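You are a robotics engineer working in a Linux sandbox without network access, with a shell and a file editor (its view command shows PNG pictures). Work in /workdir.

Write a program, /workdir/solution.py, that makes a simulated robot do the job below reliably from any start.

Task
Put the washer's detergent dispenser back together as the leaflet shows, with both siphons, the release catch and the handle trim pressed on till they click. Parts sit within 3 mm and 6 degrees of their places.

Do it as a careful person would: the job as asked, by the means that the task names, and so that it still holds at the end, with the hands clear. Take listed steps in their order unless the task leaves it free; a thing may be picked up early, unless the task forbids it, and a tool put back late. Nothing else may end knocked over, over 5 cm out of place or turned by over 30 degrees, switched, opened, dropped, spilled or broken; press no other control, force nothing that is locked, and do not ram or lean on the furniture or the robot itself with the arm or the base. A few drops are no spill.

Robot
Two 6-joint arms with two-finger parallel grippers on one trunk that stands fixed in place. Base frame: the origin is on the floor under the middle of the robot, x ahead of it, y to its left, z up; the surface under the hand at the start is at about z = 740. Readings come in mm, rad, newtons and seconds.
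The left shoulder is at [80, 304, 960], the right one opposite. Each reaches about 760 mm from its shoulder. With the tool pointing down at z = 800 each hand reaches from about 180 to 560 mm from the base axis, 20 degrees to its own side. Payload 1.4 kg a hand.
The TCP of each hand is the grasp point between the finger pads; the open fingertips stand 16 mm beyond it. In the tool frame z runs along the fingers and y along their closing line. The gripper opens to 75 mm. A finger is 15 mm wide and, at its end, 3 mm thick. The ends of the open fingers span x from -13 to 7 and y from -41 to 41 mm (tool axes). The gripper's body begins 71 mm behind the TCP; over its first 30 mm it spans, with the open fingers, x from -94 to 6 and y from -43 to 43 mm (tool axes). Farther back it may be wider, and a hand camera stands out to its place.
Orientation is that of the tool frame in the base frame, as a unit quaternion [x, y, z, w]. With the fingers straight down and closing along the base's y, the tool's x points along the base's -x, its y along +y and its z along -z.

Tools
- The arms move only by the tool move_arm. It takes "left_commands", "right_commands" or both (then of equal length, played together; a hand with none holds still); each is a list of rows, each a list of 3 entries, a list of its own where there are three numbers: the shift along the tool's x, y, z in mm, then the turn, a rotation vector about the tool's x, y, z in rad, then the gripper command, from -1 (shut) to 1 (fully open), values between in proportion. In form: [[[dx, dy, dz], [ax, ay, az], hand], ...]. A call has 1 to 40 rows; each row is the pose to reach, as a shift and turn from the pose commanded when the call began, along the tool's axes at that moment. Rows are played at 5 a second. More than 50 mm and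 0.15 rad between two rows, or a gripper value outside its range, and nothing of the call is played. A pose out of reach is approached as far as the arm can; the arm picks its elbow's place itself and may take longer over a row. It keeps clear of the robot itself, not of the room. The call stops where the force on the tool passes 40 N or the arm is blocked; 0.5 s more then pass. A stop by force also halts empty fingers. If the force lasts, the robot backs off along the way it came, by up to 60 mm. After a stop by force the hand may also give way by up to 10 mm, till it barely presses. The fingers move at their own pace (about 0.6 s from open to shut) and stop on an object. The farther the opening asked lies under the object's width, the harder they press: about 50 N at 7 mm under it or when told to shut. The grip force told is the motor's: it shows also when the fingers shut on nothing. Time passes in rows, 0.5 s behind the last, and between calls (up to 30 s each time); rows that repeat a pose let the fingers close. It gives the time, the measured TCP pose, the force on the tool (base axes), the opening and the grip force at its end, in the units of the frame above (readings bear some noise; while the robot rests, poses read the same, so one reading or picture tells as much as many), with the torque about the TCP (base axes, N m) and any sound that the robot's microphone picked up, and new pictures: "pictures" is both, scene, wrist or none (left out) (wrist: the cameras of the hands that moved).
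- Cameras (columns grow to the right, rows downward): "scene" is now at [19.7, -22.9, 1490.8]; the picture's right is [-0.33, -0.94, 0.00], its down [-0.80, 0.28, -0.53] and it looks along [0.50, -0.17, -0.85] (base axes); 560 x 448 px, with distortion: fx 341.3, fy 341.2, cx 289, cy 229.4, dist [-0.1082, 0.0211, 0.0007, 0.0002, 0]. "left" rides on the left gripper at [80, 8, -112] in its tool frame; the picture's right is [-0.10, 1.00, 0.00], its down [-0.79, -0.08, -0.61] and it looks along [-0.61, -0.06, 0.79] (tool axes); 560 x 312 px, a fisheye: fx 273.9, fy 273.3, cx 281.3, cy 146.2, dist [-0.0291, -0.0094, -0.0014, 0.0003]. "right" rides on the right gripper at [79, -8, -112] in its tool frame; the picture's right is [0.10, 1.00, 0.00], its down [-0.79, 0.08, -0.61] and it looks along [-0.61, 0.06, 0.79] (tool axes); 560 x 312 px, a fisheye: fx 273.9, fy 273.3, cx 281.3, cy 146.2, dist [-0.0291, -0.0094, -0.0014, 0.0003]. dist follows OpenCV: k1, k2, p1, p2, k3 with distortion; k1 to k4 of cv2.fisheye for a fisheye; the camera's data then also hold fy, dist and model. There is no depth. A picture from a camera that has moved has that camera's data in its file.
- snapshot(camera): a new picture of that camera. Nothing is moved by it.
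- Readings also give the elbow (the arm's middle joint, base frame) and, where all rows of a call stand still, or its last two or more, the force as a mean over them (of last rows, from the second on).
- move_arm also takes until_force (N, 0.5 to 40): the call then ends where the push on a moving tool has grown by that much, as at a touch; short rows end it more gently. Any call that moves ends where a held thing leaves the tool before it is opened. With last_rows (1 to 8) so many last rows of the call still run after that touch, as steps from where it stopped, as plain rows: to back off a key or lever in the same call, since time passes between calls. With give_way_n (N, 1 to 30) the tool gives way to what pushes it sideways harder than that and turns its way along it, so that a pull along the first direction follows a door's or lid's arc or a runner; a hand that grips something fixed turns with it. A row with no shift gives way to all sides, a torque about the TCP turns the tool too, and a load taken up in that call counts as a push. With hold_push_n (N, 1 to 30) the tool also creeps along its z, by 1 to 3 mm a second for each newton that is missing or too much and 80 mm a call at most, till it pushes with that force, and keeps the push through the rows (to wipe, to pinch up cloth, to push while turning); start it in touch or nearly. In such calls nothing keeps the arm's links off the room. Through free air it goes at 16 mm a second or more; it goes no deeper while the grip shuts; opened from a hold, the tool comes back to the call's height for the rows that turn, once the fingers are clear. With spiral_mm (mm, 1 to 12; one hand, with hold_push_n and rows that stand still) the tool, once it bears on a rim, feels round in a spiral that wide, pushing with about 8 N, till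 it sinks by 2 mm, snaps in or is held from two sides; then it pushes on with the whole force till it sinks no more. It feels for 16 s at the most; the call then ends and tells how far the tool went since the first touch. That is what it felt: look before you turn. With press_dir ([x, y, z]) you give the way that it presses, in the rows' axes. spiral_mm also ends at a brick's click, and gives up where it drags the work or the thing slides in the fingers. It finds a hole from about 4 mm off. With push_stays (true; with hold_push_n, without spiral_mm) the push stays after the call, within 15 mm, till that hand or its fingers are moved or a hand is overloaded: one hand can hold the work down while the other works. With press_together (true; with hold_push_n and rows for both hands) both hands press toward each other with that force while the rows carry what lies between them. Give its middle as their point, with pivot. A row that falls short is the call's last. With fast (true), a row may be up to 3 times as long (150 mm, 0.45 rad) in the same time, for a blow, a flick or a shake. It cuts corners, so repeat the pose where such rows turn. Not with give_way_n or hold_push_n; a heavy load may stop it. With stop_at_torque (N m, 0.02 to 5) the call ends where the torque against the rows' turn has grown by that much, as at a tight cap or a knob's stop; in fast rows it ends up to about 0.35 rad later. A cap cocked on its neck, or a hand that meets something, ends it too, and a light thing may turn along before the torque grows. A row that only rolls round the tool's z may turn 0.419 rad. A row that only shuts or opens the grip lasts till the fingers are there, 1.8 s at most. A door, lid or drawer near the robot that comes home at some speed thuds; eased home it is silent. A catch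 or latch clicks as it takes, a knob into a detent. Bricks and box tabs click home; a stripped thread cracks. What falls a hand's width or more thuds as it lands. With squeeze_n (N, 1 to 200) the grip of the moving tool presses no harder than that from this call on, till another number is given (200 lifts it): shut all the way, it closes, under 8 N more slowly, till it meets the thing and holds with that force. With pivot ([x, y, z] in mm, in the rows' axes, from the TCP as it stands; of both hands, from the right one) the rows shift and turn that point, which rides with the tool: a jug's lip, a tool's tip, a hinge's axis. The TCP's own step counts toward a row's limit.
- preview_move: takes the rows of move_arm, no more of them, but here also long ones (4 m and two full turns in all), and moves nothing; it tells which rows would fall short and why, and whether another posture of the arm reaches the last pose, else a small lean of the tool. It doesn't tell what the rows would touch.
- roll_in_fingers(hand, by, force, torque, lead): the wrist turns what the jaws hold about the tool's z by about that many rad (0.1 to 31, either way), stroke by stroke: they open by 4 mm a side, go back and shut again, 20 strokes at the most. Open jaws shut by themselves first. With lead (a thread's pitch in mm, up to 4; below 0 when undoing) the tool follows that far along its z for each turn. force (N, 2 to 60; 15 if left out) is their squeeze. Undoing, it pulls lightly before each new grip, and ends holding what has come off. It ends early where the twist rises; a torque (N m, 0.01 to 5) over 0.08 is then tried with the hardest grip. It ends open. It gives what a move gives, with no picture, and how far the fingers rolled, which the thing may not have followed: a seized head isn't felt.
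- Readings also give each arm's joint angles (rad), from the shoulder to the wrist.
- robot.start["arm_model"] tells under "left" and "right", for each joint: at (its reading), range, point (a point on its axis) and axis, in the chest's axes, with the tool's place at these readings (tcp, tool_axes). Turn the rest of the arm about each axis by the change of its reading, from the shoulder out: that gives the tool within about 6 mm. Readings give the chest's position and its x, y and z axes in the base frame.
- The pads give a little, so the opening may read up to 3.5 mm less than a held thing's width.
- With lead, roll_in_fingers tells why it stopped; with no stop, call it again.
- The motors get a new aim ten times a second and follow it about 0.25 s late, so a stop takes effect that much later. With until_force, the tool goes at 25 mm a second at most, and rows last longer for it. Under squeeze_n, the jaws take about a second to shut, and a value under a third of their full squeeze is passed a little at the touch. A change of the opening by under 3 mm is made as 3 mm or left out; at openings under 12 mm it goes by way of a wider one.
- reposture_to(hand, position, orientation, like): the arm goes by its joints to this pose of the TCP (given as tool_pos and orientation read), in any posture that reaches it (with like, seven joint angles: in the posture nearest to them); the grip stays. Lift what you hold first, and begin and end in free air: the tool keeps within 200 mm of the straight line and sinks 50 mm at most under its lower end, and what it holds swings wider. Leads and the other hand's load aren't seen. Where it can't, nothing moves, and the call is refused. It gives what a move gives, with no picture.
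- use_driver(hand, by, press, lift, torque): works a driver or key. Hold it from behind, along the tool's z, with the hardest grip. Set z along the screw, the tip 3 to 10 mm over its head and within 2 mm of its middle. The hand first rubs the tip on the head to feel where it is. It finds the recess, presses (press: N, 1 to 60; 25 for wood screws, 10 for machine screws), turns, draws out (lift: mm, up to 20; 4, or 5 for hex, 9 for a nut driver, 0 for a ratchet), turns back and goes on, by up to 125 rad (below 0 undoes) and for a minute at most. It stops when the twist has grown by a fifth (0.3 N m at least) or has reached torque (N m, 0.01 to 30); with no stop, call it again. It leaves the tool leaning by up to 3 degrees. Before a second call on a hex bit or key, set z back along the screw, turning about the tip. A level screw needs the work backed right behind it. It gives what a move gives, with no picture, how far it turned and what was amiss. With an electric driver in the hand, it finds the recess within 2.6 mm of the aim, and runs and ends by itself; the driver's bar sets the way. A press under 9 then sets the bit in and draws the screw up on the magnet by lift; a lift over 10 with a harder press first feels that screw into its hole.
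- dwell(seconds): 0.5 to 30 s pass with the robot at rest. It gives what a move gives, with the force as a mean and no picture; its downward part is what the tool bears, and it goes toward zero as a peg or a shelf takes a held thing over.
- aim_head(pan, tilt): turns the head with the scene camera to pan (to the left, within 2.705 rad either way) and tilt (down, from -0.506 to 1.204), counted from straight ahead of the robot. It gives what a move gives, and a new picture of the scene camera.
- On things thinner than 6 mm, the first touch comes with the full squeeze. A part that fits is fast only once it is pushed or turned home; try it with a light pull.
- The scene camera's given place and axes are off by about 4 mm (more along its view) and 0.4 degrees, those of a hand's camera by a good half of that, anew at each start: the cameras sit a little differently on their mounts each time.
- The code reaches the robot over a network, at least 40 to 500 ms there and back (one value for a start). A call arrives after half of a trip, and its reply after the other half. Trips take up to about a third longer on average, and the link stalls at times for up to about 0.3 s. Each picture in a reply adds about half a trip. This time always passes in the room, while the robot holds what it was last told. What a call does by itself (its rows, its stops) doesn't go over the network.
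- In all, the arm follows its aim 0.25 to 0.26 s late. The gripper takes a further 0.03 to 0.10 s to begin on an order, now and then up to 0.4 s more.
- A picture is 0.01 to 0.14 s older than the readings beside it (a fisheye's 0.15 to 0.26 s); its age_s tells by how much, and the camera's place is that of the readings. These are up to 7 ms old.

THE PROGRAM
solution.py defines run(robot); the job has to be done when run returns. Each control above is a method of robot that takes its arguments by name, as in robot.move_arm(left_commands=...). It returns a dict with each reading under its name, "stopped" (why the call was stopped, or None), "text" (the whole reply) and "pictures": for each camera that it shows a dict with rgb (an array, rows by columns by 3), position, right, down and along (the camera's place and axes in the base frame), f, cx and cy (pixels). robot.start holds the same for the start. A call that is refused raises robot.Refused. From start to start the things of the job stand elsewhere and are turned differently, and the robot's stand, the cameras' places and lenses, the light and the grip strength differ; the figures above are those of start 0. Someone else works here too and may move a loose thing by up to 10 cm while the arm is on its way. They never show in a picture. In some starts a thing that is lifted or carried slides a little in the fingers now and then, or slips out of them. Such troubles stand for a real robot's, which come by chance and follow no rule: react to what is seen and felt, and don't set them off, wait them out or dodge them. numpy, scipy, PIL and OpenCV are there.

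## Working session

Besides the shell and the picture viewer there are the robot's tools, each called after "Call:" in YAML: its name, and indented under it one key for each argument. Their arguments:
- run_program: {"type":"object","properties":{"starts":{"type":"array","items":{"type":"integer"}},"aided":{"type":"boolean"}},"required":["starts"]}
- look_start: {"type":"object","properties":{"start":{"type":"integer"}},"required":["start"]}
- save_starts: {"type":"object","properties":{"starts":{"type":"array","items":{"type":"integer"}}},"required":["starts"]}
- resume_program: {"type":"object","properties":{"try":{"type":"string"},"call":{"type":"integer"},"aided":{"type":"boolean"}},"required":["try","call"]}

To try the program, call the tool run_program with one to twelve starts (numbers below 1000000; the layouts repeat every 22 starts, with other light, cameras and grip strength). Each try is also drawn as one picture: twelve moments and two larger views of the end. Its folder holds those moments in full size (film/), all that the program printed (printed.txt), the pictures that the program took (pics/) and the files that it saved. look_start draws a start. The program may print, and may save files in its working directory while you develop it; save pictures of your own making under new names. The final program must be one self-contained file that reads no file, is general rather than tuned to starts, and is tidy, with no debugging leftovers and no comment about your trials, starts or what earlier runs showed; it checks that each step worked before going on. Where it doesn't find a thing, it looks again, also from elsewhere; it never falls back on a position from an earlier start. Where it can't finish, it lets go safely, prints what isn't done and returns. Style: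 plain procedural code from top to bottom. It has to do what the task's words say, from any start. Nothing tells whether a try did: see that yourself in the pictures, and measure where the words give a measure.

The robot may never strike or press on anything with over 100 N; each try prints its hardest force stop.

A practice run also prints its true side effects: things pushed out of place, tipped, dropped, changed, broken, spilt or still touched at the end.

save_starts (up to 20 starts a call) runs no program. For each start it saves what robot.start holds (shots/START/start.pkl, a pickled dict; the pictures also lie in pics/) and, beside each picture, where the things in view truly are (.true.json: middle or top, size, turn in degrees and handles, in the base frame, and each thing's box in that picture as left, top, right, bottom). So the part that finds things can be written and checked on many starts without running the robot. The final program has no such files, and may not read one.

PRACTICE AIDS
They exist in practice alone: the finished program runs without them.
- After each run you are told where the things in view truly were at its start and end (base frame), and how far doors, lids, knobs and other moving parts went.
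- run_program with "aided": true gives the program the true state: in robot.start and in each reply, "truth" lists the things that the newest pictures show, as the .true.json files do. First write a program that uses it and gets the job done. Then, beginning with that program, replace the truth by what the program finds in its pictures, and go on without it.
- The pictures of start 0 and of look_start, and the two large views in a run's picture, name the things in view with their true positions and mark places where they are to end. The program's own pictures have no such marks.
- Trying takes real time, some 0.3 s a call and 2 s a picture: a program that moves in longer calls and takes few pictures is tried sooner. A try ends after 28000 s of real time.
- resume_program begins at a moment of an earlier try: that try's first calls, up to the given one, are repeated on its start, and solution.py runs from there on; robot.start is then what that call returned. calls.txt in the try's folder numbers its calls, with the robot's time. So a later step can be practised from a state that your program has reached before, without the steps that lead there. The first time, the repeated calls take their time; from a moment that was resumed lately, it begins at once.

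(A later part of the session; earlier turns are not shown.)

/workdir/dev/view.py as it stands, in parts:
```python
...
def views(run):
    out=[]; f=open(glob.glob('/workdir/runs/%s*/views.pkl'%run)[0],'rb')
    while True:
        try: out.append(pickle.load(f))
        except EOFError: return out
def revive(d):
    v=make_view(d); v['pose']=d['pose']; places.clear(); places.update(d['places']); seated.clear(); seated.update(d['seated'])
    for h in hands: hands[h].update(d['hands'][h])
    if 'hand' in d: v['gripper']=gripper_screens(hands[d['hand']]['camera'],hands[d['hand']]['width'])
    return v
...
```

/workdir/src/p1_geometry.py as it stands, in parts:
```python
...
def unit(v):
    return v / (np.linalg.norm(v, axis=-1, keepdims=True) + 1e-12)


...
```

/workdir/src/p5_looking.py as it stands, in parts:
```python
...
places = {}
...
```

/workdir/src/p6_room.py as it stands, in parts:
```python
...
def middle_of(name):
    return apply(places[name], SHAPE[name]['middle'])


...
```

View /workdir/tmp/v.png

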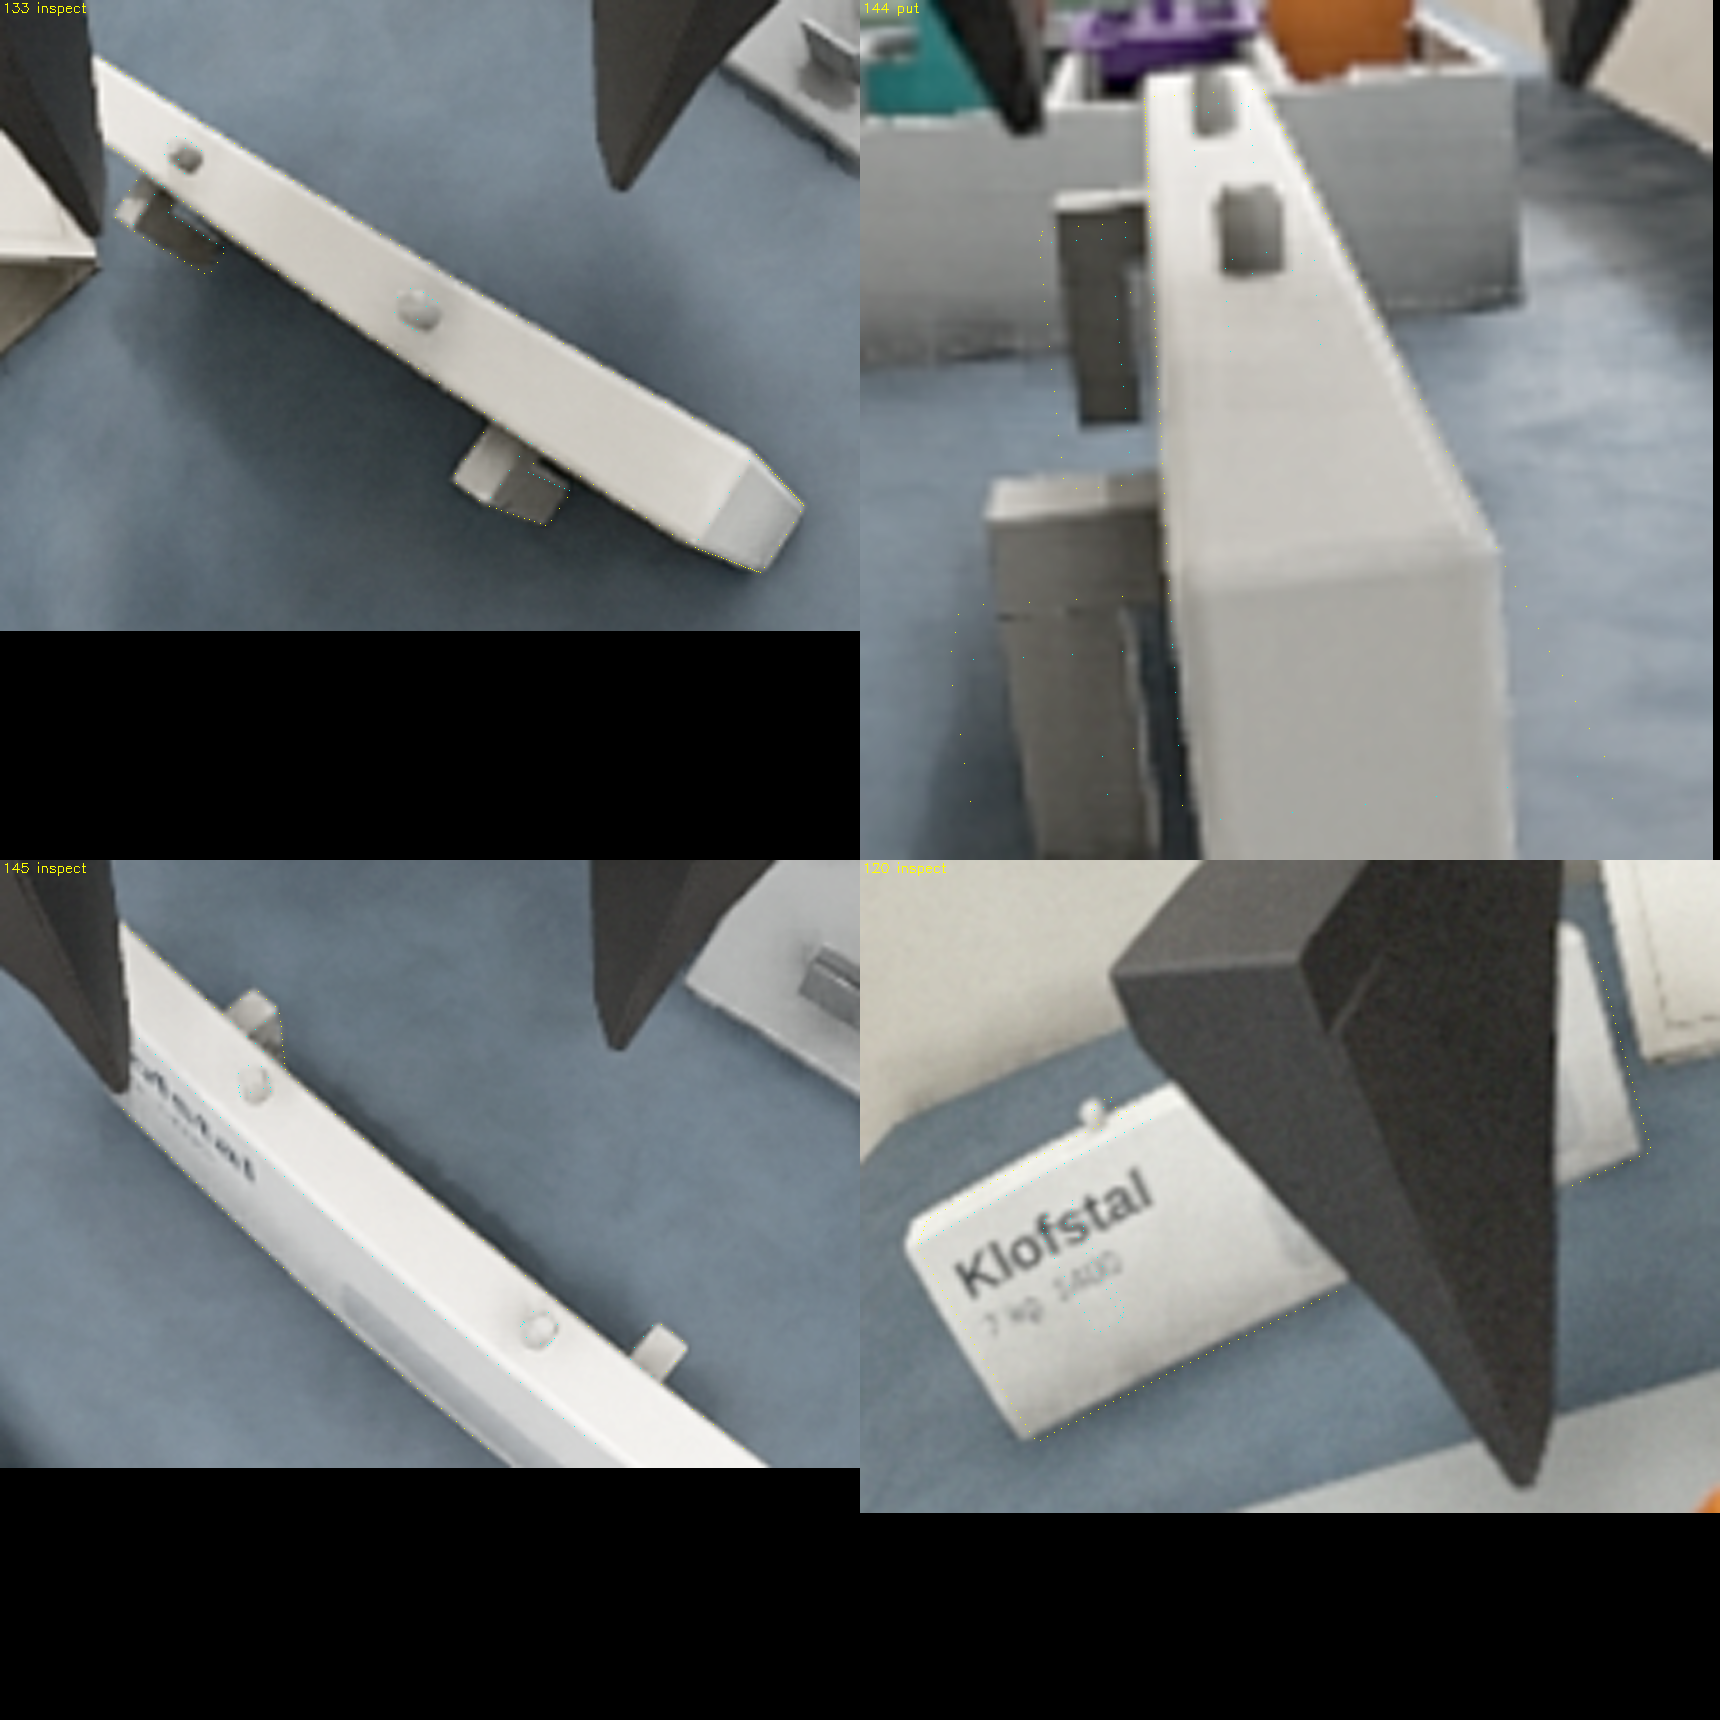

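```bash
cd /workdir; cat > tmp/t5.py <<'E'
import sys; A=sys.argv; __name__='x'; exec(open('/workdir/dev/view.py').read())
V=views('018')
for i in list(range(0,14))+list(range(41,60)):
    v=revive(V[i]); n='blue siphon' if i<20 else 'green siphon'
    tr=[t for t in V[i]['truth'] if t['name']==n]
    print(i,v['tag'],v.get('hand'),middle_of(n),places[n][:3,2],'sight',unit(middle_of(n)-v['pose'][:3,3]),[ (t['centre'],t['size'],t['yaw'],t['tilt']) for t in tr])
E
python tmp/t5.py; python dev/view.py 018 330 5 7,8,9,10,11:blue 41,42,44,46,47:green
```

```text
0 survey None [ 378.   -110.06  749.  ] [-0.93 -0.38  0.  ] sight [ 0.42 -0.13 -0.9 ] [([375.0, -112.0, 749.0], [18.0, 18.0, 35.0], 23.0, 89)]
1 inspect right [ 374.65 -111.53  748.41] [-0.92 -0.4   0.01] sight [ 0.51  0.36 -0.78] [([375.0, -112.0, 749.0], [18.0, 18.0, 35.0], 23.0, 89)]
2 pick left [ 380.89 -111.4   746.63] [-0.9  -0.43 -0.02] sight [ 0.91  0.09 -0.42] [([375.0, -112.0, 749.0], [18.0, 18.0, 35.0], 23.0, 89)]
3 pick left [ 380.89 -111.4   746.63] [-0.9  -0.43 -0.02] sight [ 0.97  0.13 -0.21] [([375.0, -112.0, 749.0], [18.0, 18.0, 35.0], 23.0, 89)]
4 inspect right [ 373.66 -111.92  748.65] [ 0.92  0.4  -0.03] sight [ 0.5   0.36 -0.79] [([375.0, -112.0, 749.0], [18.0, 18.0, 35.0], 23.0, 89)]
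5 pick left [ 381.03 -111.7   746.33] [-0.91 -0.41 -0.01] sight [ 0.9   0.09 -0.42] [([375.0, -112.0, 749.0], [18.0, 18.0, 35.0], 23.0, 89)]
6 pick left [ 381.03 -111.7   746.33] [-0.91 -0.41 -0.01] sight [ 0.97  0.11 -0.22] [([375.0, -112.0, 749.0], [18.0, 18.0, 35.0], 23.0, 89)]
7 inspect right [ 373.94 -112.12  748.48] [ 0.91  0.41 -0.02] sight [ 0.5   0.36 -0.78] [([375.0, -112.0, 749.0], [18.0, 18.0, 35.0], 23.0, 89)]
8 pick left [ 381.97 -111.49  746.31] [-0.91 -0.41 -0.01] sight [ 0.9   0.11 -0.42] [([375.0, -112.0, 749.0], [18.0, 18.0, 35.0], 23.0, 89)]
9 pick left [ 384.32 -109.31  747.79] [-0.9  -0.44 -0.  ] sight [ 0.97  0.13 -0.22] [([375.0, -112.0, 749.0], [18.0, 18.0, 35.0], 23.0, 89)]
10 pick left [ 384.32 -109.31  747.79] [-0.9  -0.44 -0.  ] sight [ 0.98  0.15 -0.13] [([375.0, -112.0, 749.0], [18.0, 18.0, 35.0], 23.0, 89)]
11 lifted left [ 381.45 -111.24  778.5 ] [-0.98 -0.19 -0.02] sight [ 0.98  0.12 -0.13] [([375.0, -112.0, 777.0], [18.0, 18.0, 35.0], -80.0, 90)]
12 over left [293.49  -0.58 793.03] [-0.01 -0.    1.  ] sight [-0.01 -0.16 -0.99] [([295.0, -1.0, 798.0], [18.0, 18.0, 35.0], 38.0, 2)]
13 put left [295.95  -5.26 750.19] [0.01 0.01 1.  ] sight [-0.02 -0.16 -0.99] [([299.0, -3.0, 757.0], [18.0, 18.0, 35.0], 39.0, 0)]
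41 inspect right [ 612.1  -556.43  749.11] [ 1.    0.05 -0.  ] sight [ 0.75 -0.03 -0.66] [([610.0, -553.0, 749.0], [18.0, 18.0, 35.0], -177.0, 89)]
42 pick right [ 616.03 -557.25  749.02] [ 1.    0.05 -0.  ] sight [ 0.75  0.07 -0.65] [([610.0, -553.0, 749.0], [18.0, 18.0, 35.0], -177.0, 89)]
43 pick right [ 616.32 -557.75  749.84] [ 1.    0.06 -0.  ] sight [ 0.8   0.11 -0.58] [([610.0, -553.0, 749.0], [18.0, 18.0, 35.0], -177.0, 89)]
44 pick right [ 615.4  -557.14  748.78] [ 1.    0.08 -0.01] sight [ 0.88  0.1  -0.46] [([610.0, -553.0, 749.0], [18.0, 18.0, 35.0], -177.0, 89)]
45 pick right [ 617.5  -557.47  748.17] [ 1.    0.08 -0.01] sight [ 0.87  0.13 -0.47] [([610.0, -553.0, 749.0], [18.0, 18.0, 35.0], -177.0, 89)]
46 pick right [ 619.99 -558.3   747.24] [ 1.    0.04 -0.02] sight [ 0.88  0.12 -0.47] [([610.0, -553.0, 749.0], [18.0, 18.0, 35.0], -177.0, 89)]
47 lifted right [ 615.82 -555.45  777.22] [ 1.    0.08 -0.03] sight [ 0.87  0.13 -0.47] [([604.0, -551.0, 778.0], [18.0, 18.0, 35.0], -80.0, 90)]
48 over right [387.24 180.32 787.55] [0.01 1.   0.  ] sight [-0.05  0.89 -0.45] [([389.0, 176.0, 788.0], [18.0, 18.0, 35.0], -88.0, 89)]
49 put right [387.05 183.09 747.98] [0.01 1.   0.  ] sight [-0.04  0.82 -0.57] [([389.0, 178.0, 749.0], [18.0, 18.0, 35.0], -90.0, 89)]
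50 inspect left [385.91 179.84 747.79] [-0.01 -1.   -0.  ] sight [ 0.03 -0.67 -0.74] [([389.0, 178.0, 749.0], [18.0, 18.0, 35.0], -90.0, 89)]
51 pick left [386.67 181.73 747.35] [0.03 1.   0.02] sight [-0.06 -0.91 -0.4 ] [([389.0, 178.0, 749.0], [18.0, 18.0, 35.0], -90.0, 89)]
52 pick left [386.11 180.15 746.4 ] [0.06 1.   0.02] sight [-0.1  -0.95 -0.28] [([389.0, 178.0, 749.0], [18.0, 18.0, 35.0], -90.0, 89)]
53 pick left [384.68 177.65 744.94] [0.07 1.   0.03] sight [-0.12 -0.98 -0.16] [([389.0, 178.0, 749.0], [18.0, 18.0, 35.0], -90.0, 89)]
54 pick left [384.18 177.68 743.03] [0.03 1.   0.03] sight [-0.16 -0.97 -0.17] [([389.0, 178.0, 749.0], [18.0, 18.0, 35.0], -90.0, 89)]
55 pick left [385.42 174.5  744.85] [0.04 1.   0.03] sight [-0.07 -0.99 -0.14] [([389.0, 178.0, 749.0], [18.0, 18.0, 35.0], -90.0, 89)]
56 lifted left [379.43 173.83 779.91] [0.02 1.   0.03] sight [-0.09 -0.99 -0.14] [([382.0, 176.0, 783.0], [18.0, 18.0, 35.0], -177.0, 90)]
57 over left [298.77  -0.25 793.82] [0.   0.01 1.  ] sight [-0.   -0.13 -0.99] [([301.0, 1.0, 797.0], [18.0, 18.0, 35.0], 53.0, 1)]
58 put left [296.81   0.73 753.75] [-0.  0.  1.] sight [ 0.02 -0.1  -0.99] [([299.0, 0.0, 757.0], [18.0, 18.0, 35.0], 53.0, 0)]
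59 inspect left [294.52  -0.36 756.84] [-0. -0.  1.] sight [ 0.07  0.02 -1.  ] [([299.0, 0.0, 757.0], [18.0, 18.0, 35.0], 53.0, 0)]
```

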